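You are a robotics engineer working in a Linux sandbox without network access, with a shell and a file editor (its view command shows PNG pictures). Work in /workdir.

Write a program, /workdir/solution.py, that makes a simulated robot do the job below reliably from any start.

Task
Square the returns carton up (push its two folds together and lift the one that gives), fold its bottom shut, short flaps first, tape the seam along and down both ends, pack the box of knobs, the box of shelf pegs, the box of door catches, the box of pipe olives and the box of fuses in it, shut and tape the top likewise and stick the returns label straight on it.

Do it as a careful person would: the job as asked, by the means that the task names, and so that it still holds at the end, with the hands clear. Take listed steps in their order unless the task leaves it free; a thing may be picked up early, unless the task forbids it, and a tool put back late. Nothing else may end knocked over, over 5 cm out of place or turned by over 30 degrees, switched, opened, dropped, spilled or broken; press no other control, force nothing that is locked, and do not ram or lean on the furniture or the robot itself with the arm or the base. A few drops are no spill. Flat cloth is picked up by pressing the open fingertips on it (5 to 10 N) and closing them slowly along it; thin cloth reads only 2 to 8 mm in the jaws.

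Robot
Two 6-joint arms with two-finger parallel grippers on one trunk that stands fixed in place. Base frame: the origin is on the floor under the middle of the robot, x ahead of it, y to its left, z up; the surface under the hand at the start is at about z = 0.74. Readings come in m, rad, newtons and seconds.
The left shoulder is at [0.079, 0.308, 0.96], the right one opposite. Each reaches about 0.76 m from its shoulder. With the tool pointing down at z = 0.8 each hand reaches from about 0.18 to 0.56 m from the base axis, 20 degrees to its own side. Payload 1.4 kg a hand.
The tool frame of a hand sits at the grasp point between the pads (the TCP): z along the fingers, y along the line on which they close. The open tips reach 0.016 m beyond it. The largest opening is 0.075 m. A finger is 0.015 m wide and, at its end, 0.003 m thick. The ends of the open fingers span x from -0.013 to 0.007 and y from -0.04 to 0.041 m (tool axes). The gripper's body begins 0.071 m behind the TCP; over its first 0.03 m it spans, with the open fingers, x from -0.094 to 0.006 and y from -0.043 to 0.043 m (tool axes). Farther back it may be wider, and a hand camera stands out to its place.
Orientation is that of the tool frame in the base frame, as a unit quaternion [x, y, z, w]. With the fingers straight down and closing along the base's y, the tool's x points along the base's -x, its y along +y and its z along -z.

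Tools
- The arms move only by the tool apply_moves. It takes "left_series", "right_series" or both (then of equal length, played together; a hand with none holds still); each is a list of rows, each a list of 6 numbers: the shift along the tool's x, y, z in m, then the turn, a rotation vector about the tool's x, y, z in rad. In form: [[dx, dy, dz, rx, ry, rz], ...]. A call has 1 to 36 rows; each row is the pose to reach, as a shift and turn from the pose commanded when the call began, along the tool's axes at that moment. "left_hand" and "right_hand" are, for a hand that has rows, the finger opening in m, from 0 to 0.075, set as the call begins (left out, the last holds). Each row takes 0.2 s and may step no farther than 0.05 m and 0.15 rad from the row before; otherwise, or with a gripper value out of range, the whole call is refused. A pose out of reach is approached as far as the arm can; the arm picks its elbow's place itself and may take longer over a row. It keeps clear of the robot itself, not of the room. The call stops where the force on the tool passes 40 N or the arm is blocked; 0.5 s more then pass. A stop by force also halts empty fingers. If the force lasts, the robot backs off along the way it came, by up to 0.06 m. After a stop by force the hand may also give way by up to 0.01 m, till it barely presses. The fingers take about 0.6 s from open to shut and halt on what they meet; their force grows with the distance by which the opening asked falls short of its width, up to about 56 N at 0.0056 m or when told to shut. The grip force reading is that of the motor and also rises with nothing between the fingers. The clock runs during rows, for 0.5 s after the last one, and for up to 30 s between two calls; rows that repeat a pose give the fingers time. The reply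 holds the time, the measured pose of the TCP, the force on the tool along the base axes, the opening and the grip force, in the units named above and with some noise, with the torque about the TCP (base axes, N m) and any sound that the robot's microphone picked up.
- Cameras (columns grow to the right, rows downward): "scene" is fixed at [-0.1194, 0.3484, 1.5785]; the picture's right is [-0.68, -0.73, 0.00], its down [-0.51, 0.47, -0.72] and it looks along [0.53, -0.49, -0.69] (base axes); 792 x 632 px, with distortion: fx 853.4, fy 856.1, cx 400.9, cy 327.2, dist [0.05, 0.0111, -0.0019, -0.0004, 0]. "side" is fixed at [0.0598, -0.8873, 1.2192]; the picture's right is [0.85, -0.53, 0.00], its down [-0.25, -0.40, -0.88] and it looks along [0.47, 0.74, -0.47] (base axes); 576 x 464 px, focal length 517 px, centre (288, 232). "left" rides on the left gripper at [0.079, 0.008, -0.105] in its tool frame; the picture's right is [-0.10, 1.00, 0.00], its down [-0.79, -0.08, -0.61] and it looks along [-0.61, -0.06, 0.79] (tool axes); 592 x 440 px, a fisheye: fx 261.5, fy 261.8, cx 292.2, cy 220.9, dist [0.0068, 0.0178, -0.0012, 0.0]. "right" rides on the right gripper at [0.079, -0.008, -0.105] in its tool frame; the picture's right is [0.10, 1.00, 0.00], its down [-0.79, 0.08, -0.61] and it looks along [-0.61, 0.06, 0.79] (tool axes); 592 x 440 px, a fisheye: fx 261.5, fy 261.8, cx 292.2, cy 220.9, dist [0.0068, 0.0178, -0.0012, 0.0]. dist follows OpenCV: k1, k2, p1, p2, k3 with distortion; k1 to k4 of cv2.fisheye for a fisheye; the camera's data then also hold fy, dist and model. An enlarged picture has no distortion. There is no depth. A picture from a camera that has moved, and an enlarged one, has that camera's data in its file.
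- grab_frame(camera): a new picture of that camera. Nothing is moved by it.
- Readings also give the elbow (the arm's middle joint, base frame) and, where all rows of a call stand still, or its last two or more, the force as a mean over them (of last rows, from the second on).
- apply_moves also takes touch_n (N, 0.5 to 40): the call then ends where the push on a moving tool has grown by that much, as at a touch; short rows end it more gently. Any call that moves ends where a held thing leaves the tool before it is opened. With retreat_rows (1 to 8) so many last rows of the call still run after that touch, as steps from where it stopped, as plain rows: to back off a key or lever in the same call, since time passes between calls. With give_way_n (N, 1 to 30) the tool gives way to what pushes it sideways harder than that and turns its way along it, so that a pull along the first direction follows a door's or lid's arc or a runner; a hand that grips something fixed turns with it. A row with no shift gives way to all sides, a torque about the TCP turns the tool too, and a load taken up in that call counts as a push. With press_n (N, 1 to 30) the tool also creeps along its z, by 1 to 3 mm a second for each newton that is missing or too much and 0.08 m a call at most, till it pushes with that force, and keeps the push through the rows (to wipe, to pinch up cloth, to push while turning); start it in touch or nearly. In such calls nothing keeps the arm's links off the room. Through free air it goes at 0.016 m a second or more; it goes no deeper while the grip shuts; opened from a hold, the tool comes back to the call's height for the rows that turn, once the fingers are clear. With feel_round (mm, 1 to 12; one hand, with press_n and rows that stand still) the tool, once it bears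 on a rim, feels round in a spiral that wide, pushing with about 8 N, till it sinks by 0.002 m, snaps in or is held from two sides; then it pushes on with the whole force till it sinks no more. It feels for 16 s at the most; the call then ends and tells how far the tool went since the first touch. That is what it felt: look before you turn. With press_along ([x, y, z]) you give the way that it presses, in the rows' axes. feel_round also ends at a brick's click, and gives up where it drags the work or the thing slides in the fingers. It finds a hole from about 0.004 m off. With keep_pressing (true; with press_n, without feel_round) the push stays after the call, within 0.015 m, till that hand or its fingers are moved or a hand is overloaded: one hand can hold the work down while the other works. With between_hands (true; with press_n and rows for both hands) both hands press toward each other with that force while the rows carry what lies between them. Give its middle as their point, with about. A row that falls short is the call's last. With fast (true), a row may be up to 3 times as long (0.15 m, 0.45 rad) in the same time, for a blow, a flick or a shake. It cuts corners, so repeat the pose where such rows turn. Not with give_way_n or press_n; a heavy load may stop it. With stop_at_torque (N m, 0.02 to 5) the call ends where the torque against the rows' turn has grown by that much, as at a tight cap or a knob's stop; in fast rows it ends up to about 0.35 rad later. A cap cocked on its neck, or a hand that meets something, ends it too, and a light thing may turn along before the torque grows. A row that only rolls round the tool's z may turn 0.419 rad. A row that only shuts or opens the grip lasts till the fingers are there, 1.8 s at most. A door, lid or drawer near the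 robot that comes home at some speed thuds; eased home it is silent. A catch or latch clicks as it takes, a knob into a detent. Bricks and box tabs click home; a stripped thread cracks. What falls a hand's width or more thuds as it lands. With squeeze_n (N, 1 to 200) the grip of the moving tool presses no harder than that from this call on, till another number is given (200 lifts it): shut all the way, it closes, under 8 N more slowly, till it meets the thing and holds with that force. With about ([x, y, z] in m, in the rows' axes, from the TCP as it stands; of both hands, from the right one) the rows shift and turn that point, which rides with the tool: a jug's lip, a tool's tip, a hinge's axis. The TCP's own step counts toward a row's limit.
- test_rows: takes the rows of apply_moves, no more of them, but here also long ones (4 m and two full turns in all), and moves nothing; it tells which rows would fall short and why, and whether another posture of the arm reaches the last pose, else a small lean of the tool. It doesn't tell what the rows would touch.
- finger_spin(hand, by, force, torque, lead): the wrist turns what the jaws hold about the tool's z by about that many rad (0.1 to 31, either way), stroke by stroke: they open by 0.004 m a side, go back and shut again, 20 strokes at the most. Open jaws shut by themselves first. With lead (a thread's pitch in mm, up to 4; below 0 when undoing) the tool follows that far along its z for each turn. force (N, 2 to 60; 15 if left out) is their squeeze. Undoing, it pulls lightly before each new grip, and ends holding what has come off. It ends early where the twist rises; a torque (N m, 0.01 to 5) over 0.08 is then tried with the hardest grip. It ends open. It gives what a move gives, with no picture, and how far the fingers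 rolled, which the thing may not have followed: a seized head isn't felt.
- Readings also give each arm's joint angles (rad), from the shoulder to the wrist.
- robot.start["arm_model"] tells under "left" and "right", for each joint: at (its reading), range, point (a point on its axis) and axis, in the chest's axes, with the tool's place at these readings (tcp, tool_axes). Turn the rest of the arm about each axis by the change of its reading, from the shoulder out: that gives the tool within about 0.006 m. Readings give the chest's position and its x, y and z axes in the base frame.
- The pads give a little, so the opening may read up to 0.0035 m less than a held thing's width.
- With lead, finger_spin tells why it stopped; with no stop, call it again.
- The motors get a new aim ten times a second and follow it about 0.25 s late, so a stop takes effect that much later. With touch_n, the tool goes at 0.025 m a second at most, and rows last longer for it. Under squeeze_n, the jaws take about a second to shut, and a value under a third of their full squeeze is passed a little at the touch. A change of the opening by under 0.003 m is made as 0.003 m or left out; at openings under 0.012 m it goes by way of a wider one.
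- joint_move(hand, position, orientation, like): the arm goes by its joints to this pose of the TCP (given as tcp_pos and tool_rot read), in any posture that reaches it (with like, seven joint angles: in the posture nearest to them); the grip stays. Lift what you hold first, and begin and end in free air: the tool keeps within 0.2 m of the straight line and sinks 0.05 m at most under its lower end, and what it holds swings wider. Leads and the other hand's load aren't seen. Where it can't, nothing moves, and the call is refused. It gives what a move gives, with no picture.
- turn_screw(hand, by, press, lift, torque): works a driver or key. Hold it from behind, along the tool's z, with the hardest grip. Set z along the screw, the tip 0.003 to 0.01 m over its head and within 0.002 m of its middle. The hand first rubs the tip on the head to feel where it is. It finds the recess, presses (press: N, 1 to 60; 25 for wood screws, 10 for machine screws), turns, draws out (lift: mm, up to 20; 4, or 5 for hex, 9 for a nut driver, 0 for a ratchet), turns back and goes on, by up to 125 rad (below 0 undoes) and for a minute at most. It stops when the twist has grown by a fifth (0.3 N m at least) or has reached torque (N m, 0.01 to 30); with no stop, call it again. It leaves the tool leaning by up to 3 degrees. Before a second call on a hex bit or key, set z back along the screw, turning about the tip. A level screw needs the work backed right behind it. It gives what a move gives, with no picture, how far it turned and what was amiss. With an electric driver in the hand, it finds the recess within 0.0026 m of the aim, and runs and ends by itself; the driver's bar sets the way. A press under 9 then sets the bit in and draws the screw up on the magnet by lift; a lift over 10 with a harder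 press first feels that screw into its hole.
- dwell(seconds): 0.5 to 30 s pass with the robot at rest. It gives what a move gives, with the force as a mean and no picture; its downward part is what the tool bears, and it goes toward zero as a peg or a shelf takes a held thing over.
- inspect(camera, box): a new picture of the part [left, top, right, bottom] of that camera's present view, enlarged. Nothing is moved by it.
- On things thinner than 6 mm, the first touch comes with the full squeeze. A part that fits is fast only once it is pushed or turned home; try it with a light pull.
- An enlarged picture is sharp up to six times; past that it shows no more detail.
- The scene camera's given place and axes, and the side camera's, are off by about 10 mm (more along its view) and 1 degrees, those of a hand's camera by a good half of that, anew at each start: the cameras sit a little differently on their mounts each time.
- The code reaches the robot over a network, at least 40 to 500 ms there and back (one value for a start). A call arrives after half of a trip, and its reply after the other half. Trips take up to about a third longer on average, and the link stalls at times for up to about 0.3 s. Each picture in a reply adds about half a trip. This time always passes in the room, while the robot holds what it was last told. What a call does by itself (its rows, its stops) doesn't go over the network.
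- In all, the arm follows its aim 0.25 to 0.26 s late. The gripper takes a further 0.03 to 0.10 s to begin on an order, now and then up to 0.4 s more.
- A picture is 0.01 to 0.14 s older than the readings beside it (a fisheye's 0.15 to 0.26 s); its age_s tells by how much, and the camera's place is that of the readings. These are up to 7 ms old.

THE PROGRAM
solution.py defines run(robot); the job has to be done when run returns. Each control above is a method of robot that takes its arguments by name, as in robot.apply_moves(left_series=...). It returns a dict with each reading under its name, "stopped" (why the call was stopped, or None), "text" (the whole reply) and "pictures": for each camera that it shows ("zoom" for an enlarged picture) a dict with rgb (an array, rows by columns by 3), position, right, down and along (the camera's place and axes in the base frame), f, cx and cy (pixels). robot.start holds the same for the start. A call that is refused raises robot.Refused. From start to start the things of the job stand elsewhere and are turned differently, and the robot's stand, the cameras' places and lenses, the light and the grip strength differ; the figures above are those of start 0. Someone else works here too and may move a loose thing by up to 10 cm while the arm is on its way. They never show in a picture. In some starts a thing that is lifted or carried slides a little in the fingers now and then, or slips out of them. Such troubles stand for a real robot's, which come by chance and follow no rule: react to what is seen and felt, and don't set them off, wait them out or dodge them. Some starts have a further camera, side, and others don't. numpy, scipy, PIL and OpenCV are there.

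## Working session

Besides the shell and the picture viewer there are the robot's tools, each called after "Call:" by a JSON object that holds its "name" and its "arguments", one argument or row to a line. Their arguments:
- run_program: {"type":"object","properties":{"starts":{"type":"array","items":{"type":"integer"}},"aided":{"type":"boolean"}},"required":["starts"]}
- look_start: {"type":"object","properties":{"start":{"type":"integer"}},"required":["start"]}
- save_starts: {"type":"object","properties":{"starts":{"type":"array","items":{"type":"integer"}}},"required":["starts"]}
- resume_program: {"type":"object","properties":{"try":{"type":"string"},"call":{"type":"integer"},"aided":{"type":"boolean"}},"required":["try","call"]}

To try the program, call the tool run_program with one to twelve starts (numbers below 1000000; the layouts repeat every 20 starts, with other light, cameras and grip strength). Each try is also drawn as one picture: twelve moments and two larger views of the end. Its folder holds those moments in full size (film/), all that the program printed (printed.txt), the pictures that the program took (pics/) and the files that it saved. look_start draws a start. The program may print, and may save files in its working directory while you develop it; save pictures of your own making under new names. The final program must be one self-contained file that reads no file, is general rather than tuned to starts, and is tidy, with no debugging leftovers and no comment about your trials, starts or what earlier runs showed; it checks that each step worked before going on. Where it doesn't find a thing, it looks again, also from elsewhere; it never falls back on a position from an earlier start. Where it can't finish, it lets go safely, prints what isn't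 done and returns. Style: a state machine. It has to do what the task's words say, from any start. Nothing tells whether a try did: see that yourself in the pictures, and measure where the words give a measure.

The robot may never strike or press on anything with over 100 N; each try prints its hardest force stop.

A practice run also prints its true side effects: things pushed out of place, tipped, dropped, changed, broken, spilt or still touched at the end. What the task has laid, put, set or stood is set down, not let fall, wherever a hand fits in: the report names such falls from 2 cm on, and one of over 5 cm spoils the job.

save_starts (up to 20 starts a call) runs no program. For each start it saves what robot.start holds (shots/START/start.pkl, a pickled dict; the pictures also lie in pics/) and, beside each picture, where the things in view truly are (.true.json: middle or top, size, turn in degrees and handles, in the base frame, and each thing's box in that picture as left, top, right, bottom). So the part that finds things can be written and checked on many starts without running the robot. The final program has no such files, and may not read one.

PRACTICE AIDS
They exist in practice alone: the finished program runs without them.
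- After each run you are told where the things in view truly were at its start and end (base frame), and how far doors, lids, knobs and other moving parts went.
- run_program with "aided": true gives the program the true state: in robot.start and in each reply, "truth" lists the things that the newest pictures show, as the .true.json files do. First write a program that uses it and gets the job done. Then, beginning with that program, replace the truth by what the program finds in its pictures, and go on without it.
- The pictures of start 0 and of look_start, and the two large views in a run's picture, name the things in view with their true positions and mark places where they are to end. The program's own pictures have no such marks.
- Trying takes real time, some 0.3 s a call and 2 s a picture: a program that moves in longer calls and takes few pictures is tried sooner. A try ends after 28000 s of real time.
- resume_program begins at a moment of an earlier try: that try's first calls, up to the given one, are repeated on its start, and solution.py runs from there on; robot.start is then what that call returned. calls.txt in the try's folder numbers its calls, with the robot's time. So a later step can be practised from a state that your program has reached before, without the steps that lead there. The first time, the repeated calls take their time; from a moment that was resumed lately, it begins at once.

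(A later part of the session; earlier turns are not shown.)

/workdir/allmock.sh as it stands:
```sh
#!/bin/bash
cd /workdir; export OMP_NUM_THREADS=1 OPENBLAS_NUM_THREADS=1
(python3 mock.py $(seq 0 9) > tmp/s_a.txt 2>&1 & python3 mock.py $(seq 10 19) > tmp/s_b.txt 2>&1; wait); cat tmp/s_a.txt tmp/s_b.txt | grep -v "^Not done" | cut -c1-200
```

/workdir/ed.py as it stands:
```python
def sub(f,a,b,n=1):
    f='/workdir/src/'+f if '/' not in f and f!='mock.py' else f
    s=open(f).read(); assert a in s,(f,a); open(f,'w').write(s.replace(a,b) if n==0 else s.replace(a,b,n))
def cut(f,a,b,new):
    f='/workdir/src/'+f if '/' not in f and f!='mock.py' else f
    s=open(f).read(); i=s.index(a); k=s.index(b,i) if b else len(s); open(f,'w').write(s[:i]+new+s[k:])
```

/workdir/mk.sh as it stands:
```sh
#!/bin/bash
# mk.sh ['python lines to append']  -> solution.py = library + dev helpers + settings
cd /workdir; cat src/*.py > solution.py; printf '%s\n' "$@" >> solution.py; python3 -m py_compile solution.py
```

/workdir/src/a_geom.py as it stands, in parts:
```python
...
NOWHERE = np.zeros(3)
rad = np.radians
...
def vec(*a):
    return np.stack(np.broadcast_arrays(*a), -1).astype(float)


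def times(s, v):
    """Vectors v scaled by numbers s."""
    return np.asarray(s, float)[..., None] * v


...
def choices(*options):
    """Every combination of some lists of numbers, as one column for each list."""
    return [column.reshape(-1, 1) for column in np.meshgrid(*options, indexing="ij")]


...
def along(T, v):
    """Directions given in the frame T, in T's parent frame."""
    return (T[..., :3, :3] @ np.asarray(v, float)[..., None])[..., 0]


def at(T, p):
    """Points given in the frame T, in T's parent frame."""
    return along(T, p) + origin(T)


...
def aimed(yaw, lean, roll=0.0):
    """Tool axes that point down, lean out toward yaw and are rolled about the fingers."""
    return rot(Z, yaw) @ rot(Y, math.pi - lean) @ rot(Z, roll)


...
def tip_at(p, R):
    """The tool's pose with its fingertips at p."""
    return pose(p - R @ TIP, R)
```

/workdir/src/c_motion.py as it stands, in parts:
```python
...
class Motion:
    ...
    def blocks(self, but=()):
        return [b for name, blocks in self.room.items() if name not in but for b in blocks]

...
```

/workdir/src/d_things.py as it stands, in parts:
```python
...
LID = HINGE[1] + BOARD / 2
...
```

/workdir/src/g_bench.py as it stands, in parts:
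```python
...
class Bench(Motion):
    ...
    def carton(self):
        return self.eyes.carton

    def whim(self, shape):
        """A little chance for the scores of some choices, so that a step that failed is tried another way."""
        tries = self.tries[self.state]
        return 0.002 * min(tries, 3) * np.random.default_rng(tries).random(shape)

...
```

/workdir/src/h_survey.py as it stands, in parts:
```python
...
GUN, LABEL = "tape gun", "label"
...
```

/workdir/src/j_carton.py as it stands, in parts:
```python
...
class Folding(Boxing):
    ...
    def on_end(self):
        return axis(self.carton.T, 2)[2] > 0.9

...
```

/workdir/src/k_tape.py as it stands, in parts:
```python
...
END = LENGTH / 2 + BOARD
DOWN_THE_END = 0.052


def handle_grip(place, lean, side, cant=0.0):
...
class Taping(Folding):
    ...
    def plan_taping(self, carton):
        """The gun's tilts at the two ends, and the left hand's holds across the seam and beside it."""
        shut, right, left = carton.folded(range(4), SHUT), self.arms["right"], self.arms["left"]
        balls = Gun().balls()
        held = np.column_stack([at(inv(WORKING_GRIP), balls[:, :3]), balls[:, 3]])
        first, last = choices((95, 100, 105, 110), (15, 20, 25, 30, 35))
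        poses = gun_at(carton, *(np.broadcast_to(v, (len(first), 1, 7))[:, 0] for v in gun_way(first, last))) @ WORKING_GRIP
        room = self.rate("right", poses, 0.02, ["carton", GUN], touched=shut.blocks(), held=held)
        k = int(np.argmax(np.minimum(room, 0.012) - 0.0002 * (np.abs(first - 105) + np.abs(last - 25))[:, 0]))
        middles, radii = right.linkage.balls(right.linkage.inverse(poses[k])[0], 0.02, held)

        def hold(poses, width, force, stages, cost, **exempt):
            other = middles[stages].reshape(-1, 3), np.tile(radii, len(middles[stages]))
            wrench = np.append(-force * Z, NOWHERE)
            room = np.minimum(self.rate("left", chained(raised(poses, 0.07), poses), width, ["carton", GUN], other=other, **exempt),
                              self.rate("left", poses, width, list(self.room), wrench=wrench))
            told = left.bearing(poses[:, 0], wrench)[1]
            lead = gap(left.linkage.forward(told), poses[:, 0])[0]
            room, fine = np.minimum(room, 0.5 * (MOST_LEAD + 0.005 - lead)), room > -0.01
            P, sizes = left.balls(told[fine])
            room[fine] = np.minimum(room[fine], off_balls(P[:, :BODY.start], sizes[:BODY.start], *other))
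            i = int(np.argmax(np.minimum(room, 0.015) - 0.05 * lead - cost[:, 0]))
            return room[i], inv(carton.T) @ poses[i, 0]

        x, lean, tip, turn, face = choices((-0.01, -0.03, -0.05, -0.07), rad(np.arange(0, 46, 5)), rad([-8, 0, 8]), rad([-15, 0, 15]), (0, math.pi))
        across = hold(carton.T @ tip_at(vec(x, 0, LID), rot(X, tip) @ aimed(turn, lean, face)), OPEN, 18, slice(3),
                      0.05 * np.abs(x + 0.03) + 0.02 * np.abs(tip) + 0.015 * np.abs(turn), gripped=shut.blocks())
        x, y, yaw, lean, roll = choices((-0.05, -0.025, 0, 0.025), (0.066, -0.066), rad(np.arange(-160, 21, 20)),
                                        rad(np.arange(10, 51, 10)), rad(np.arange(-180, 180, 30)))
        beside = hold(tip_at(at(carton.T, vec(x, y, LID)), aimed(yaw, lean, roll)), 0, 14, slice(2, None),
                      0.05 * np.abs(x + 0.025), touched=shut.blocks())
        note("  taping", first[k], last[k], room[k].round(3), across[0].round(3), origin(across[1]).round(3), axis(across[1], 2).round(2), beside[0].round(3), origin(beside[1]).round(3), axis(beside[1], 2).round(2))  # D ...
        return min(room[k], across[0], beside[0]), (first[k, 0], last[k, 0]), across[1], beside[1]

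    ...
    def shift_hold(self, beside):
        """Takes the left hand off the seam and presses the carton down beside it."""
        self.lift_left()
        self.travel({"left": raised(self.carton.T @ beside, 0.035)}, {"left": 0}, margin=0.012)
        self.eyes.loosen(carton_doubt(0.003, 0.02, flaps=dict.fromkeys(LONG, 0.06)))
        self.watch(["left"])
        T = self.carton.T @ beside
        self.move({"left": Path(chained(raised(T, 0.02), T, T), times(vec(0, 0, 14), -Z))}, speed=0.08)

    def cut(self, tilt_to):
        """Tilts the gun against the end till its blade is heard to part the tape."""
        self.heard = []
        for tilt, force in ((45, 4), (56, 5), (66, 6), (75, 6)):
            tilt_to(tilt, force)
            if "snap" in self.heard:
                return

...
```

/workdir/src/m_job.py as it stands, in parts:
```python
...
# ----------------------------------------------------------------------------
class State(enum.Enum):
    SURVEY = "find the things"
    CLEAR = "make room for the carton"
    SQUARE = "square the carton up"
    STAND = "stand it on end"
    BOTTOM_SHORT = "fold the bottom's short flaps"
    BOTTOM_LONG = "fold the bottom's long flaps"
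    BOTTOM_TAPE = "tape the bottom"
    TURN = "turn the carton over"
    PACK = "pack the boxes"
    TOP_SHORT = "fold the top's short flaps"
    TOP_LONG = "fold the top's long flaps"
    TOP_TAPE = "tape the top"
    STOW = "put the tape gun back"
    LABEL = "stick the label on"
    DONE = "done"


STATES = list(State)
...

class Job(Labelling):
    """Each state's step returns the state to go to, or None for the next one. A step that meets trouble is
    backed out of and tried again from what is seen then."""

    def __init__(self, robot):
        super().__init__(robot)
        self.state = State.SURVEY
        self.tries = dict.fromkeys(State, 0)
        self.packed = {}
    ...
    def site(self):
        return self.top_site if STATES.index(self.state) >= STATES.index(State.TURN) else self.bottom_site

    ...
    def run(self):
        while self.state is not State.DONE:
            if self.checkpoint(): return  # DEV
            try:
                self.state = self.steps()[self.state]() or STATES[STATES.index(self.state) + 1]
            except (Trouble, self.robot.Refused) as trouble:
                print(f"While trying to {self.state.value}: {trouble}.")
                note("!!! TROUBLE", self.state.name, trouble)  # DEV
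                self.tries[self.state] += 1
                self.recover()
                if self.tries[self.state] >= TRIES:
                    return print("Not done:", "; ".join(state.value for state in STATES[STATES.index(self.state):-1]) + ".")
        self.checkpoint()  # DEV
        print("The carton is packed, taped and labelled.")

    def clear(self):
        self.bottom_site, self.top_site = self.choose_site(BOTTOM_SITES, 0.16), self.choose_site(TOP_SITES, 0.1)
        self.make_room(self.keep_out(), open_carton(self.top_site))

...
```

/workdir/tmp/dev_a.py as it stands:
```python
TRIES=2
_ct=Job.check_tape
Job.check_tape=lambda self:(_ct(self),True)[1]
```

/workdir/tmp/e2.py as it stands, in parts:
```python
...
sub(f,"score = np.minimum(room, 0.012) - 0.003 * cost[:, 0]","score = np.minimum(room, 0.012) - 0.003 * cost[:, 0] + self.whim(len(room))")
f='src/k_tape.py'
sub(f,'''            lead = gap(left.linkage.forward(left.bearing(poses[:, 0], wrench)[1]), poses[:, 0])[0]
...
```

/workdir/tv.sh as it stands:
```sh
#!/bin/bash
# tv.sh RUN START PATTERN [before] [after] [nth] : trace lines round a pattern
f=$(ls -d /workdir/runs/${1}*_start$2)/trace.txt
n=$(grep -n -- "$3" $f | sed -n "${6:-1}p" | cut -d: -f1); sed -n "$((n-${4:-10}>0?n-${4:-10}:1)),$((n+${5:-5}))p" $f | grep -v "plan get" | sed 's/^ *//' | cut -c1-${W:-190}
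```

```bash
cd /workdir && cat > tmp/e3.py <<'E'
from ed import *
f='src/k_tape.py'
sub(f,"wrench = np.append(-force * Z, NOWHERE)","wrench = np.append(along(carton.T, force), NOWHERE)")
sub(f,"room, fine = np.minimum(room, 0.5 * (MOST_LEAD + 0.005 - lead)), room > -0.01","room, fine = np.minimum(room, MOST_LEAD + 0.02 - lead), room > -0.01")
sub(f,"i = int(np.argmax(np.minimum(room, 0.015) - 0.05 * lead - cost[:, 0]))","i = int(np.argmax(np.minimum(room, 0.018) - 0.05 * lead - cost[:, 0]))")
sub(f,"OPEN, 18, slice(3),","OPEN, -18 * Z, slice(3),")
sub(f,'''        x, y, yaw, lean, roll = choices((-0.05, -0.025, 0, 0.025), (0.066, -0.066), rad(np.arange(-160, 21, 20)),
                                        rad(np.arange(10, 51, 10)), rad(np.arange(-180, 180, 30)))
        beside = hold(tip_at(at(carton.T, vec(x, y, LID)), aimed(yaw, lean, roll)), 0, 14, slice(2, None),
                      0.05 * np.abs(x + 0.025), touched=shut.blocks())
''','''        x, yaw, lean, roll = choices((-0.08, -0.06, -0.04, -0.02), rad(np.arange(-130, -29, 10)),
                                     rad(np.arange(30, 66, 7)), rad(np.arange(-180, 180, 30)))
        beside = hold(tip_at(at(carton.T, vec(x, 0.064, LID)), aimed(yaw, lean, roll)), 0, STEADYING, slice(2, None),
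                      0.2 * np.abs(x + 0.02), touched=shut.blocks())
''')
sub(f,"DOWN_THE_END = 0.052\n","DOWN_THE_END = 0.052\nSTEADYING = vec(0, -2.5, -13)\n")
sub(f,"times(vec(0, 0, 14), -Z))}, speed=0.08)","times(vec(0, 0, 1), along(self.carton.T, STEADYING)))}, speed=0.08)")
sub(f,"first, last = choices((95, 100, 105, 110), (15, 20, 25, 30, 35))","first, last = choices((95, 100, 105, 110), (20, 25, 30, 35))")
sub(f,"np.abs(last - 25))","np.abs(last - 30))")
f='src/m_job.py'
sub(f,'''                if self.tries[self.state] >= TRIES:
                    return print("Not done:", "; ".join(state.value for state in STATES[STATES.index(self.state):-1]) + ".")
''','''                if self.tries[self.state] >= TRIES:
                    return print("Not done:", "; ".join(state.value for state in STATES[STATES.index(self.state):-1]) + ".")
                self.state = self.fall_back()
''')
sub(f,'''    def clear(self):''','''    def fall_back(self):
        """The state that suits the carton as it is seen after some trouble."""
        if self.state in (State.SQUARE, State.STAND) and self.carton.corner < rad(45):
            return State.CLEAR
        if self.state in (State.STAND, State.BOTTOM_SHORT, State.BOTTOM_LONG):
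            return max(self.state, State.BOTTOM_SHORT) if self.on_end() else State.STAND
        return self.state

    def clear(self):''')
cut(f,'class State(enum.Enum):','class Job(','''class State(enum.IntEnum):
    (SURVEY, CLEAR, SQUARE, STAND, BOTTOM_SHORT, BOTTOM_LONG, BOTTOM_TAPE, TURN, PACK,
     TOP_SHORT, TOP_LONG, TOP_TAPE, STOW, LABEL, DONE) = range(15)


AIMS = ("find the things", "make room for the carton", "square the carton up", "stand it on end",
        "fold the bottom's short flaps", "fold the bottom's long flaps", "tape the bottom", "turn the carton over",
        "pack the boxes", "fold the top's short flaps", "fold the top's long flaps", "tape the top",
        "put the tape gun back", "stick the label on")
TRIES = 5


''')
sub(f,"STATES.index(self.state) >= STATES.index(State.TURN)","self.state >= State.TURN")
sub(f,"STATES[STATES.index(self.state) + 1]","State(self.state + 1)")
sub(f,"{self.state.value}","{AIMS[self.state]}")
sub(f,'''"; ".join(state.value for state in STATES[STATES.index(self.state):-1])''','''"; ".join(AIMS[self.state:])''')
E
./py tmp/e3.py; time ./allmock.sh | grep -v "is packed"; grep -h "taping" tmp/mock/*/trace.txt | cut -c1-130 | sort | uniq -c; grep -h shuttle tmp/mock/*/trace.txt | awk '{for(i=1;i<=NF;i++) if($i=="lean") print $(i-1),$(i+1),$(i+3)}' | sort | uniq -c | sort -k3n | tr '\n' ';'
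```

```text
      3   taping [105] [30] 0.014 0.018 [-0.038  0.     0.066] [ 0.5   0.   -0.87] 0.008 [-0.029  0.076  0.059] [ 0.55 -0.72 -0.42]
      8   taping [105] [30] 0.014 0.018 [-0.038  0.     0.066] [ 0.5  -0.   -0.87] 0.008 [-0.029  0.076  0.059] [ 0.55 -0.72 -0.42]
      4   taping [105] [30] 0.014 0.018 [-0.038 -0.     0.066] [ 0.5  -0.   -0.87] 0.008 [-0.029  0.076  0.059] [ 0.55 -0.72 -0.42]
      1   taping [105] [30] 0.018 0.02 [-0.077  0.     0.067] [ 0.42 -0.   -0.91] 0.015 [-0.028  0.075  0.061] [ 0.52 -0.67 -0.53]
      1   taping [105] [30] 0.02 0.018 [-0.038 -0.     0.066] [ 0.5  -0.   -0.87] 0.014 [-0.048  0.076  0.059] [ 0.51 -0.75 -0.42]
      1   taping [105] [30] 0.023 0.021 [-0.058  0.     0.066] [ 0.5  -0.   -0.87] 0.015 [-0.093  0.07   0.059] [ 0.81 -0.4  -0.42]
      2   taping [105] [30] 0.023 0.021 [-0.058  0.     0.066] [ 0.5  -0.   -0.87] 0.018 [-0.093  0.07   0.059] [ 0.81 -0.4  -0.42]
      1   taping [105] [30] 0.035 0.019 [-0.058  0.     0.066] [ 0.5   0.   -0.87] 0.007 [-0.029  0.075  0.059] [ 0.56 -0.71 -0.42]
     19   taping [105] [35] 0.012 0.018 [-0.057  0.     0.067] [ 0.42 -0.   -0.91] 0.019 [-0.072  0.07   0.061] [ 0.76 -0.37 -0.53]
      1 right 0 -12;      5 right 0 0;     31 left 0 0;      1 right 15 12;      2 right 15 0;     15 left 15 0;      1 right 28 -12;      5 right 28 0;      8 left 28 0;      1 left 37 -12;      1 left 37 0;      1 right 37 -12;      1 right 37 24;      2 right 37 0;      1 left 44 -24;      1 right 44 -12;      1 right 44 -24;      1 right 44 12;      2 left 44 12;      3 left 44 0;     13 right 44 0;      1 left 50 12;      1 right 50 24;      3 right 50 0;      1 right 55 -12;      1 right 55 0;
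real	2m27.143s
user	4m7.252s
sys	0m33.193s
```

```bash
cd /workdir && cat > tmp/e4.py <<'E'
from ed import *
f='src/k_tape.py'
sub(f,"np.minimum(room, 0.018) - 0.05 * lead - cost[:, 0]","2 * np.minimum(room, 0.016) - 0.12 * lead - cost[:, 0]")
E
./py tmp/e4.py; STOP=TURN python3 mock.py 10; grep -h "taping" tmp/mock/10/trace.txt; ./mk.sh "$(cat tmp/dev_a.py)" 'STOP=("BOTTOM_SHORT",) if dev_start() in (5,27) else ()'
```

```text
10 The carton is packed, taped and labelled.
  taping [105] [30] 0.014 0.026 [-0.077  0.     0.067] [ 0.42  0.   -0.91] 0.017 [-0.089  0.076  0.059] [ 0.55 -0.72 -0.42]
  taping [105] [35] 0.012 0.019 [-0.075  0.     0.067] [ 0.34 -0.   -0.94] 0.017 [-0.071  0.069  0.062] [ 0.7  -0.34 -0.63]
```

Call:
{"name": "run_program", "arguments": {
  "starts": [10,13,27,5],
  "aided": true
}}

```text
start 10: the program ran to its end; ended at 735 s after 542 calls; force stops 0; side effects: none; picture: runs/053_start10/film.png
truly, at the start (base frame, m): returns carton middle [0.425, -0.195, 0.742], turned -90.0 degrees; box of knobs middle [0.285, 0.142, 0.758], turned -66.0 degrees; returns carton inside top [0.38, -0.195, 0.828], turned -90.0 degrees; box of shelf pegs middle [0.41, 0.079, 0.755], turned -4.0 degrees; box of door catches middle [0.398, 0.206, 0.757], turned 108.0 degrees; box of pipe olives middle [0.445, -0.005, 0.756], turned -5.0 degrees; box of fuses middle [0.608, -0.047, 0.754], turned 23.0 degrees; returns label middle [0.53, 0.105, 0.815], turned -90.0 degrees; returns carton front bottom flap middle [0.331, -0.195, 0.742], turned to 0.0 degrees (shut 90.0, open 0.0); returns carton left bottom flap middle [0.335, -0.16, 0.749], turned to 0.0 degrees (shut 90.0, open 0.0); returns carton left wall middle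 [0.425, -0.16, 0.749], turned to 2.0 degrees (shut 90.0, open 0.0); returns carton back bottom flap middle [0.331, -0.365, 0.752], turned to 0.0 degrees (shut 90.0, open 0.0); returns carton back wall middle [0.425, -0.365, 0.752], turned to 178.0 degrees (shut 90.0, open 0.0); returns carton right bottom flap middle [0.335, -0.4, 0.745], turned to -0.0 degrees (shut 90.0, open 0.0); returns carton front top flap middle [0.519, -0.195, 0.742], turned to 0.0 degrees (shut 90.0, open 0.0); returns carton left top flap middle [0.515, -0.16, 0.749], turned to 0.0 degrees (shut 90.0, open 0.0)
truly, at the end (base frame, m): returns carton middle [0.515, -0.111, 0.792], turned -53.0 degrees; box of knobs middle [0.487, -0.13, 0.765], turned 129.0 degrees; box of shelf pegs middle [0.449, -0.165, 0.761], turned 131.0 degrees; box of door catches middle [0.404, -0.197, 0.764], turned 129.0 degrees; box of pipe olives middle [0.32, 0.033, 0.756], turned -60.0 degrees; box of fuses middle [0.632, -0.106, 0.754], turned -30.0 degrees; returns label middle [0.53, 0.105, 0.815], turned -90.0 degrees; returns carton back top flap middle [0.377, -0.217, 0.886], turned to -0.1 degrees (shut 90.0, open 0.0); returns carton left top flap middle [0.371, -0.066, 0.882], turned to -1.5 degrees (shut 90.0, open 0.0); returns carton back wall middle [0.377, -0.216, 0.792], turned to 90.3 degrees (shut 90.0, open 0.0); returns carton right top flap middle [0.519, -0.261, 0.882], turned to 0.1 degrees (shut 90.0, open 0.0); returns carton front top flap middle [0.514, -0.112, 0.886], turned to 1.0 degrees (shut 90.0, open 0.0); returns carton right wall middle [0.519, -0.261, 0.792], turned to 89.7 degrees (shut 90.0, open 0.0); returns carton back bottom flap middle [0.411, -0.19, 0.742],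 turned to 90.2 degrees (shut 90.0, open 0.0); returns carton left wall middle [0.372, -0.067, 0.792], turned to 89.7 degrees (shut 90.0, open 0.0); returns carton right bottom flap middle [0.493, -0.227, 0.746], turned to 89.9 degrees (shut 90.0, open 0.0)
truly, parts that move: returns carton front bottom flap turns from 90 (shut) to 0 (open) degrees: 0 at the start, -5.5 to 90.3 on the way, 90.2 at the end; returns carton left bottom flap turns from 90 (shut) to 0 (open) degrees: 0 at the start, -0.5 to 141.6 on the way, 89.9 at the end; returns carton left wall turns from 90 (shut) to 0 (open) degrees: 2 at the start, 2 to 135 on the way, 89.7 at the end; returns carton back bottom flap turns from 90 (shut) to 0 (open) degrees: 0 at the start, -5.5 to 90.3 on the way, 90.2 at the end; returns carton back wall turns from 90 (shut) to 0 (open) degrees: 178 at the start, 45 to 178 on the way, 90.3 at the end; returns carton right bottom flap turns from 90 (shut) to 0 (open) degrees: -0 at the start, -0 to 164.2 on the way, 89.9 at the end; returns carton front top flap turns from 90 (shut) to 0 (open) degrees: 0 at the start, -0.5 to 2.7 on the way, 1 at the end; returns carton left top flap turns from 90 (shut) to 0 (open) degrees: 0 at the start, -1.5 to 0.5 on the way, -1.5 at the end
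While trying to tape the bottom: stopped in row 7 (right hand): the held thing left the tool.
While trying to pack the boxes: the door catches isn't in the carton.
While trying to pack the boxes: the door catches can't be found.
Not done: pack the boxes; fold the top's short flaps; fold the top's long flaps; tape the top; put the tape gun back; stick the label on.

start 13: the program ran to its end; ended at 126 s after 107 calls; force stops 0; side effects: none; picture: runs/053_start13/film.png
truly, at the start (base frame, m): returns carton middle [0.362, -0.171, 0.742], turned -79.0 degrees; box of knobs middle [0.525, 0.057, 0.758], turned -89.0 degrees; returns carton inside top [0.318, -0.18, 0.828], turned -79.0 degrees; box of shelf pegs middle [0.335, 0.051, 0.755], turned 55.0 degrees; box of door catches middle [0.417, 0.268, 0.757], turned 106.0 degrees; box of pipe olives middle [0.443, 0.054, 0.756], turned -95.0 degrees; box of fuses middle [0.616, 0.065, 0.754], turned -147.0 degrees; returns label middle [0.536, 0.209, 0.815], turned -112.0 degrees; returns carton left bottom flap middle [0.267, -0.154, 0.749], turned to 0.0 degrees (shut 90.0, open 0.0); returns carton left wall middle [0.355, -0.136, 0.749], turned to 2.0 degrees (shut 90.0, open 0.0); returns carton front bottom flap middle [0.27, -0.189, 0.742], turned to 0.0 degrees (shut 90.0, open 0.0); returns carton left top flap middle [0.443, -0.118, 0.749], turned to 0.0 degrees (shut 90.0, open 0.0); returns carton front top flap middle [0.454, -0.152, 0.742], turned to 0.0 degrees (shut 90.0, open 0.0); returns carton back bottom flap middle [0.304, -0.356, 0.752], turned to 0.0 degrees (shut 90.0, open 0.0); returns carton back wall middle [0.396, -0.337, 0.752], turned to 178.0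 degrees (shut 90.0, open 0.0); returns carton right bottom flap middle [0.314, -0.389, 0.745], turned to -0.0 degrees (shut 90.0, open 0.0)
truly, at the end (base frame, m): returns carton middle [0.373, -0.194, 0.742], turned -78.0 degrees; box of knobs middle [0.525, 0.057, 0.758], turned -89.0 degrees; returns carton inside top [0.329, -0.204, 0.828], turned -78.0 degrees; box of shelf pegs middle [0.335, 0.051, 0.755], turned 55.0 degrees; box of door catches middle [0.417, 0.268, 0.757], turned 106.0 degrees; box of pipe olives middle [0.418, 0.122, 0.756], turned -60.0 degrees; box of fuses middle [0.616, 0.065, 0.754], turned -147.0 degrees; returns label middle [0.536, 0.209, 0.815], turned -112.0 degrees; returns carton back wall middle [0.375, -0.204, 0.915], turned to 93.5 degrees (shut 90.0, open 0.0); returns carton back bottom flap middle [0.283, -0.224, 0.915], turned to 0.0 degrees (shut 90.0, open 0.0); returns carton back top flap middle [0.467, -0.185, 0.915], turned to 0.0 degrees (shut 90.0, open 0.0); returns carton left wall middle [0.348, -0.08, 0.829], turned to 86.5 degrees (shut 90.0, open 0.0); returns carton left bottom flap middle [0.26, -0.099, 0.829], turned to -0.0 degrees (shut 90.0, open 0.0); returns carton right wall middle [0.4, -0.319, 0.828], turned to 86.5 degrees (shut 90.0, open 0.0); returns carton right bottom flap middle [0.312, -0.338, 0.828], turned to -0.0 degrees (shut 90.0, open 0.0); returns carton left top flap middle [0.436, -0.061, 0.829], turned to -0.0 degrees (shut 90.0, open 0.0)
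truly, parts that move: returns carton left bottom flap turns from 90 (shut) to 0 (open) degrees: 0 at the start, 0 to 0 on the way, -0 at the end; returns carton left wall turns from 90 (shut) to 0 (open) degrees: 2 at the start, 2 to 135 on the way, 86.5 at the end; returns carton front bottom flap turns from 90 (shut) to 0 (open) degrees: 0 at the start, 0 to 0.7 on the way, 0.7 at the end; returns carton left top flap turns from 90 (shut) to 0 (open) degrees: 0 at the start, 0 to 0 on the way, -0 at the end; returns carton front top flap turns from 90 (shut) to 0 (open) degrees: 0 at the start, 0 to 0 on the way, 0 at the end; returns carton back bottom flap turns from 90 (shut) to 0 (open) degrees: 0 at the start, 0 to 0 on the way, 0 at the end; returns carton back wall turns from 90 (shut) to 0 (open) degrees: 178 at the start, 45 to 178 on the way, 93.5 at the end; returns carton right bottom flap turns from 90 (shut) to 0 (open) degrees: -0 at the start, -0 to -0 on the way, -0 at the end
While trying to stand it on end: the arms can't stand the carton up.
While trying to stand it on end: the arms can't stand the carton up.
Not done: stand it on end; fold the bottom's short flaps; fold the bottom's long flaps; tape the bottom; turn the carton over; pack the boxes; fold the top's short flaps; fold the top's long flaps; tape the top; put the tape gun back; stick the label on.

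start 27: the program ran to its end; ended at 236 s after 141 calls; force stops 1, the hardest at 40 N; side effects: none; picture: runs/053_start27/film.png
truly, at the start (base frame, m): returns carton middle [0.409, -0.207, 0.742], turned -64.0 degrees; box of knobs middle [0.349, 0.018, 0.758], turned 63.0 degrees; returns carton inside top [0.369, -0.227, 0.828], turned -64.0 degrees; box of shelf pegs middle [0.474, 0.02, 0.755], turned -82.0 degrees; box of door catches middle [0.501, 0.134, 0.757], turned 139.0 degrees; box of pipe olives middle [0.366, 0.197, 0.756], turned -174.0 degrees; box of fuses middle [0.621, -0.036, 0.754], turned -92.0 degrees; returns label middle [0.636, 0.101, 0.815], turned -70.0 degrees; returns carton left bottom flap middle [0.313, -0.215, 0.749], turned to 0.0 degrees (shut 90.0, open 0.0); returns carton front bottom flap middle [0.325, -0.248, 0.742], turned to 0.0 degrees (shut 90.0, open 0.0); returns carton left wall middle [0.394, -0.176, 0.749], turned to 2.0 degrees (shut 90.0, open 0.0); returns carton left top flap middle [0.475, -0.137, 0.749], turned to 0.0 degrees (shut 90.0, open 0.0); returns carton front top flap middle [0.494, -0.167, 0.742], turned to 0.0 degrees (shut 90.0, open 0.0); returns carton back bottom flap middle [0.398, -0.401, 0.752], turned to 0.0 degrees (shut 90.0, open 0.0); returns carton back wall middle [0.482, -0.361, 0.752], turned to 178.0 degrees (shut 90.0, open 0.0); returns carton right bottom flap middle [0.416, -0.431, 0.745], turned to -0.0 degrees (shut 90.0, open 0.0)
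truly, at the end (base frame, m): returns carton middle [0.328, -0.195, 0.876], turned -56.0 degrees; box of knobs middle [0.348, 0.055, 0.758], turned 30.0 degrees; returns carton inside top [0.4, -0.147, 0.921], turned -56.0 degrees; box of shelf pegs middle [0.303, -0.462, 0.755], turned 90.0 degrees; box of door catches middle [0.501, 0.134, 0.757], turned 139.0 degrees; box of pipe olives middle [0.366, 0.197, 0.756], turned -174.0 degrees; box of fuses middle [0.322, -0.584, 0.754], turned -148.0 degrees; returns label middle [0.636, 0.101, 0.815], turned -70.0 degrees; returns carton front bottom flap middle [0.328, -0.195, 0.97], turned to 0.8 degrees (shut 90.0, open 0.0); returns carton left bottom flap middle [0.336, -0.051, 0.966], turned to -0.0 degrees (shut 90.0, open 0.0); returns carton right bottom flap middle [0.471, -0.254, 0.966], turned to 0.0 degrees (shut 90.0, open 0.0); returns carton left wall middle [0.336, -0.051, 0.876], turned to 85.8 degrees (shut 90.0, open 0.0); returns carton back bottom flap middle [0.479, -0.109, 0.97], turned to 0.3 degrees (shut 90.0, open 0.0); returns carton right wall middle [0.471, -0.254, 0.876], turned to 85.8 degrees (shut 90.0, open 0.0); returns carton front top flap middle [0.329, -0.194, 0.783], turned to 2.2 degrees (shut 90.0, open 0.0); returns carton back wall middle [0.479, -0.109, 0.876], turned to 94.2 degrees (shut 90.0, open 0.0)
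truly, parts that move: returns carton left bottom flap turns from 90 (shut) to 0 (open) degrees: 0 at the start, 0 to 0 on the way, -0 at the end; returns carton front bottom flap turns from 90 (shut) to 0 (open) degrees: 0 at the start, 0 to 1.2 on the way, 0.8 at the end; returns carton left wall turns from 90 (shut) to 0 (open) degrees: 2 at the start, 2 to 135 on the way, 85.8 at the end; returns carton left top flap turns from 90 (shut) to 0 (open) degrees: 0 at the start, 0 to 0 on the way, -0 at the end; returns carton front top flap turns from 90 (shut) to 0 (open) degrees: 0 at the start, 0 to 2.2 on the way, 2.2 at the end; returns carton back bottom flap turns from 90 (shut) to 0 (open) degrees: 0 at the start, -1.3 to 0.3 on the way, 0.3 at the end; returns carton back wall turns from 90 (shut) to 0 (open) degrees: 178 at the start, 45 to 178 on the way, 94.2 at the end; returns carton right bottom flap turns from 90 (shut) to 0 (open) degrees: -0 at the start, -0 to -0 on the way, 0 at the end
While trying to make room for the carton: the fuses has moved.
While trying to square the carton up: stopped in row 13 (right hand): the force on the tool passed its limit at 40 N (the readings are from after the stop).
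While backing off: the carton isn't seen.

start 5: the program ran to its end; ended at 172 s after 105 calls; force stops 0; side effects: none; picture: runs/053_start5/film.png
truly, at the start (base frame, m): returns carton middle [0.425, -0.195, 0.742], turned -90.0 degrees; box of knobs middle [0.269, 0.078, 0.758], turned -95.0 degrees; returns carton inside top [0.38, -0.195, 0.828], turned -90.0 degrees; box of shelf pegs middle [0.381, 0.075, 0.755], turned -163.0 degrees; box of door catches middle [0.388, 0.18, 0.757], turned 10.0 degrees; box of pipe olives middle [0.635, -0.014, 0.756], turned 130.0 degrees; box of fuses middle [0.55, -0.007, 0.754], turned 2.0 degrees; returns label middle [0.53, 0.105, 0.815], turned -90.0 degrees; returns carton left bottom flap middle [0.335, -0.16, 0.749], turned to 0.0 degrees (shut 90.0, open 0.0); returns carton front bottom flap middle [0.331, -0.195, 0.742], turned to 0.0 degrees (shut 90.0, open 0.0); returns carton left wall middle [0.425, -0.16, 0.749], turned to 2.0 degrees (shut 90.0, open 0.0); returns carton back bottom flap middle [0.331, -0.365, 0.752], turned to 0.0 degrees (shut 90.0, open 0.0); returns carton right bottom flap middle [0.335, -0.4, 0.745], turned to -0.0 degrees (shut 90.0, open 0.0); returns carton back wall middle [0.425, -0.365, 0.752], turned to 178.0 degrees (shut 90.0, open 0.0); returns carton left top flap middle [0.515, -0.16, 0.749], turned to 0.0 degrees (shut 90.0, open 0.0); returns carton front top flap middle [0.519, -0.195, 0.742], turned to 0.0 degrees (shut 90.0, open 0.0)
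truly, at the end (base frame, m): returns carton middle [0.333, -0.191, 0.876], turned -57.0 degrees; box of knobs middle [0.269, 0.078, 0.758], turned -95.0 degrees; returns carton inside top [0.405, -0.143, 0.921], turned -57.0 degrees; box of shelf pegs middle [0.381, 0.075, 0.755], turned -163.0 degrees; box of door catches middle [0.388, 0.18, 0.757], turned 10.0 degrees; box of pipe olives middle [0.637, -0.107, 0.756], turned 149.0 degrees; box of fuses middle [0.28, 0.178, 0.754], turned 0.0 degrees; returns label middle [0.53, 0.106, 0.815], turned -91.0 degrees; returns carton left bottom flap middle [0.345, -0.052, 0.966], turned to -0.0 degrees (shut 90.0, open 0.0); returns carton front bottom flap middle [0.333, -0.19, 0.97], turned to 0.6 degrees (shut 90.0, open 0.0); returns carton left wall middle [0.345, -0.052, 0.876], turned to 81.7 degrees (shut 90.0, open 0.0); returns carton back bottom flap middle [0.489, -0.117, 0.97], turned to 0.5 degrees (shut 90.0, open 0.0); returns carton right bottom flap middle [0.478, -0.256, 0.966], turned to -0.0 degrees (shut 90.0, open 0.0); returns carton back wall middle [0.49, -0.117, 0.876], turned to 98.3 degrees (shut 90.0, open 0.0); returns carton right wall middle [0.478, -0.256, 0.876], turned to 81.7 degrees (shut 90.0, open 0.0); returns carton left top flap middle [0.345, -0.052, 0.787], turned to -0.0 degrees (shut 90.0, open 0.0)
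truly, parts that move: returns carton left bottom flap turns from 90 (shut) to 0 (open) degrees: 0 at the start, 0 to 0 on the way, -0 at the end; returns carton front bottom flap turns from 90 (shut) to 0 (open) degrees: 0 at the start, 0 to 0.6 on the way, 0.6 at the end; returns carton left wall turns from 90 (shut) to 0 (open) degrees: 2 at the start, 2 to 135 on the way, 81.7 at the end; returns carton back bottom flap turns from 90 (shut) to 0 (open) degrees: 0 at the start, -1.3 to 0.5 on the way, 0.5 at the end; returns carton right bottom flap turns from 90 (shut) to 0 (open) degrees: -0 at the start, -0 to -0 on the way, -0 at the end; returns carton back wall turns from 90 (shut) to 0 (open) degrees: 178 at the start, 45 to 178 on the way, 98.3 at the end; returns carton left top flap turns from 90 (shut) to 0 (open) degrees: 0 at the start, 0 to 0 on the way, -0 at the end; returns carton front top flap turns from 90 (shut) to 0 (open) degrees: 0 at the start, 0 to 0 on the way, 0 at the end
```

```bash
cd /workdir
grep "===" runs/053_start10/trace.txt | tr '\n' ';'; ./tv.sh 053 10 "TROUBLE BOTTOM_TAPE" 14 14; echo ....;  W=170 ./tv.sh 053 10 "=== TURN" 52 0
```

```text
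=== SURVEY call 0 t=0.0 real 0;=== CLEAR call 28 t=36.8 real 103;=== SQUARE call 63 t=89.1 real 230;=== STAND call 83 t=126.4 real 356;=== BOTTOM_SHORT call 102 t=159.1 real 450;=== BOTTOM_LONG call 183 t=252.9 real 735;=== BOTTOM_TAPE call 231 t=315.9 real 953;=== BOTTOM_TAPE call 278 t=366.2 real 1091;=== TURN call 396 t=535.5 real 1653;=== PACK call 415 t=565.2 real 1729;=== PACK call 437 t=604.6 real 1823;=== PACK call 460 t=640.1 real 1917;=== PACK call 512 t=711.0 real 2092;[254] t=343.0 r p=[372,-615,832] e=[0,0,0] a=0 F=[2,-4,0] w=54
[255] t=344.9 r p=[368,-638,831] e=[-2,1,-5] a=1 F=[2,-2,0] w=54
see confirm tape gun [258] sc+si+ri share 0.77 n 192 0.87/0.59/0.69 p [ 0.426 -0.607  0.768] yaw 21.3 TRUE [0.422, -0.61, 0.769] 20.0 0
[259] t=347.1 r p=[376,-639,808] e=[-1,0,2] a=0 F=[0,0,1] w=54
[260] t=348.2 r p=[376,-635,803] e=[-1,3,-4] a=1 F=[-1,3,1] w=54
[261] t=349.3 r p=[377,-637,803] e=[0,1,-3] a=1 F=[-1,0,0] w=54
[262] t=350.6 r p=[382,-632,764] e=[-2,4,-3] a=1 F=[0,0,1] w=54
[263] t=351.7 r p=[383,-635,763] e=[0,1,-4] a=0 F=[-1,1,0] w=54
[264] t=352.8 r p=[385,-636,765] e=[1,0,-2] a=0 F=[1,0,-1] w=54
[265] t=354.5 r p=[384,-636,765] e=[1,0,-2] a=0 F=[0,0,1] w=22/52
[266] t=355.8 r p=[375,-640,812] e=[0,-1,-4] a=1 F=[1,0,-5] w=22/52
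taping [105] [30] 0.016 0.025 [-0.077  0.     0.067] [ 0.42  0.   -0.91] 0.016 [-0.093  0.069  0.061] [ 0.78 -0.33 -0.53]
plan tape the carton where it stands: 0.0196 (1 of 1)
[267] t=359.2 r p=[436,-595,882] e=[0,0,0] a=0 F=[2,-2,0] w=0 | stopped: stopped in row 7 (right hand): the held thing left the tool; the commanded pose is now the measured one
!!! TROUBLE BOTTOM_TAPE stopped in row 7 (right hand): the held thing left the tool
[268] t=360.2 l p=[430,-2,998] e=[1,0,0] a=1 F=[2,0,2] w=0 r p=[453,-578,905] e=[5,5,9] a=3 F=[-1,-1,-2] w=0
[269] t=361.5 l p=[430,-2,997] e=[0,0,-1] a=0 F=[1,-1,1] w=0
see find tape gun [273] sc+si+le+ri share 0.81 n 177 0.90/0.89/0.62 p [ 0.471 -0.579  0.769] yaw 51.9 TRUE [0.466, -0.589, 0.769] 51.0 0
[274] t=366.2 l p=[426,-6,992] e=[3,0,-10] a=1 F=[3,0,1] w=0 r p=[342,-291,964] e=[1,-2,-1] a=1 F=[0,-1,0] w=0
see watch [278] sc+si+le+ri share 0.97 n 524 0.90/0.99/0.98/0.98 p [ 0.4   -0.138  0.876] wall [ 0.327 -0.186  0.877] yaw -57.0 up 1.00 corner 90 flaps [100, 51, 87, 52] TRUE [0.33, -0.193, 
=== BOTTOM_TAPE call 278 t=366.2 real 1091
see watch [282] sc+si+le+ri share 0.97 n 521 0.90/0.99/0.97/0.97 p [ 0.4   -0.138  0.876] wall [ 0.327 -0.186  0.877] yaw -57.0 up 1.00 corner 90 flaps [100, 51, 87, 52] TRUE [0.33, -0.193, 
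pinch centre 1 right 0.0163 [0.1   0.    0.074] [-0.77  0.   -0.64]
pinch centre 3 left 0.0048 [-0.1    0.     0.074] [ 1.  0. -0.]
plan draw the carton into place: 0.0163 (2 of 2)
[283] t=372.5 l p=[405,80,1011] e=[2,-2,-8] a=1 F=[1,0,-1] w=0
[284] t=377.5 r p=[374,-224,1013] e=[0,0,0] a=0 F=[0,0,0] w=50
[285] t=381.6 r p=[332,-25,996] e=[-1,-3,3] a=1 F=[0,-1,0] w=50
see watch [289] sc+si+le+ri share 0.92 n 713 0.94/0.99/0.82/0.92 p [ 0.4   -0.139  0.876] wall [ 0.327 -0.186  0.877] yaw -57.0 up 1.00 corner 90 flaps [98, 51, 87, 52] TRUE [0.33, -0.193, 0
....
roller [132.   1.   2.] []
[349] t=457.1 r p=[512,-325,1056] e=[0,0,4] a=1 F=[1,-4,-6] w=22/52 | heard: rip
[350] t=459.2 r p=[512,-326,1092] e=[1,0,1] a=1 F=[2,-3,-6] w=22/52 | heard: rip
roller [135.   2.  40.] ['rip', 'rip']
roller [135.   2.  40.] ['rip', 'rip']
[351] t=460.7 r p=[511,-325,1094] e=[-1,1,3] a=0 F=[0,0,-4] w=22/52
[352] t=463.2 r p=[482,-280,1140] e=[-1,1,2] a=0 F=[2,-1,-2] w=22/52
[353] t=464.3 r p=[483,-283,1138] e=[0,-1,1] a=0 F=[0,0,-3] w=22/52
[354] t=465.4 r p=[484,-284,1124] e=[1,-2,3] a=0 F=[2,0,-2] w=22/52 | heard: rip
roller [114.  -1.  61.] ['rip', 'rip', 'rip']
[355] t=467.1 r p=[484,-282,1127] e=[1,0,3] a=1 F=[1,-1,3] w=22/52
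[356] t=470.0 r p=[438,-217,1132] e=[-6,7,2] a=2 F=[2,-2,6] w=22/52 | heard: rip
roller [60. -1. 64.] ['rip', 'rip', 'rip', 'rip']
[357] t=472.1 l p=[348,-80,1001] e=[1,0,3] a=1 F=[-2,3,-2] w=30
[358] t=475.6 l p=[410,-35,969] e=[3,-3,-2] a=1 F=[0,-1,1] w=0
see watch [361] sc+si+le share 0.96 n 535 0.93/0.97/0.97 p [ 0.393 -0.147  0.877] wall [ 0.32  -0.194  0.878] yaw -56.6 up 1.00 corner 90 flaps [90, 90, 90, 90] TRUE [0.3
[362] t=479.1 l p=[406,-36,938] e=[-1,-5,2] a=2 F=[1,0,16] w=0
[363] t=487.0 r p=[252,73,1062] e=[-12,23,-24] a=10 F=[0,-2,-4] w=22/52 | heard: rip, rip, rip, snap
roller [-162.    8.   19.] ['rip', 'rip', 'rip', 'rip', 'rip', 'rip', 'rip', 'snap']
[364] t=488.4 r p=[236,92,1091] e=[0,0,4] a=3 F=[1,-4,-6] w=22/53
see watch [367] sc+si+le share 0.86 n 511 0.66/0.91/0.89 p [ 0.392 -0.147  0.877] wall [ 0.319 -0.195  0.878] yaw -56.7 up 1.00 corner 90 flaps [90, 89, 90, 89] TRUE [0.3
[368] t=491.8 r p=[232,101,1047] e=[0,2,6] a=3 F=[0,1,-4] w=22/52
[369] t=492.9 r p=[231,100,1042] e=[-1,1,1] a=1 F=[0,-2,-5] w=22/52
[370] t=494.0 r p=[233,98,1041] e=[1,-1,0] a=0 F=[0,-3,-4] w=22/52
[371] t=495.1 r p=[238,88,1039] e=[-2,3,-2] a=0 F=[-1,3,-4] w=22/52 | heard: rip
roller [-134.   -1.   37.] ['rip', 'rip', 'rip', 'rip', 'rip', 'rip', 'rip', 'snap', 'rip']
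[372] t=496.6 r p=[238,90,1042] e=[0,1,0] a=0 F=[-2,2,-4] w=22/52
[373] t=498.7 r p=[238,90,1003] e=[1,1,2] a=1 F=[-3,3,-4] w=22/52 | heard: rip
roller [-136.    2.    1.] ['rip', 'rip', 'rip', 'rip', 'rip', 'rip', 'rip', 'snap', 'rip', 'rip']
roller [-136.    2.    1.] []
[374] t=500.4 r p=[257,60,1033] e=[-1,0,-3] a=1 F=[-3,4,-5] w=22/52
roller [-135.   -0.   -2.] []
[375] t=502.1 r p=[275,34,1055] e=[-1,2,1] a=1 F=[-5,7,-2] w=22/52 | heard: snap
[376] t=505.0 r p=[255,65,1143] e=[0,1,-1] a=0 F=[0,-3,-6] w=22/52
[377] t=507.1 l p=[406,-39,986] e=[0,-2,-7] a=1 F=[5,-1,0] w=0
[378] t=509.6 l p=[394,70,1013] e=[-1,-2,-7] a=1 F=[3,0,0] w=0
plan lay the gun down: 1.0152 (97 of 97)
[379] t=515.8 r p=[464,-547,922] e=[0,0,0] a=0 F=[-2,2,-4] w=22/52
[380] t=518.3 r p=[407,-654,818] e=[0,-3,0] a=2 F=[-1,2,-4] w=22/51
[381] t=519.6 r p=[414,-647,777] e=[-1,-1,0] a=1 F=[-1,1,-4] w=22/52
[382] t=520.8 r p=[417,-648,771] e=[2,-2,5] a=1 F=[0,-1,-3] w=22/52
[383] t=522.0 r p=[418,-645,768] e=[3,1,2] a=1 F=[0,2,1] w=54
[384] t=523.8 r p=[406,-651,834] e=[1,2,-4] a=1 F=[1,-1,-1] w=54
see confirm tape gun [387] sc+si+ri share 0.78 n 209 0.88/0.61/0.71 p [ 0.452 -0.616  0.768] yaw 30.8 TRUE [0.448, -0.62, 0.769] 30.0 0
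see watch [390] sc+si+le share 0.86 n 404 0.74/1.00/0.84 p [ 0.393 -0.149  0.877] wall [ 0.321 -0.197  0.877] yaw -56.0 up 1.00 corner 90 flaps [90, 89, 90, 90] TRUE [0.3
[391] t=529.6 r p=[386,-223,1009] e=[4,-2,-3] a=0 F=[1,0,1] w=54
tape ?????0000000002322222233333333444444554555555555555555556555
[393] t=533.5 r p=[425,-350,945] e=[2,-2,1] a=1 F=[1,-1,0] w=54
tape 5555555555
[395] t=535.5 l p=[280,113,1082] e=[1,-1,-5] a=1 F=[2,0,0] w=0
tape 6667777766
taped [0.84 1.   1.  ]
=== TURN call 396 t=535.5 real 1653
```

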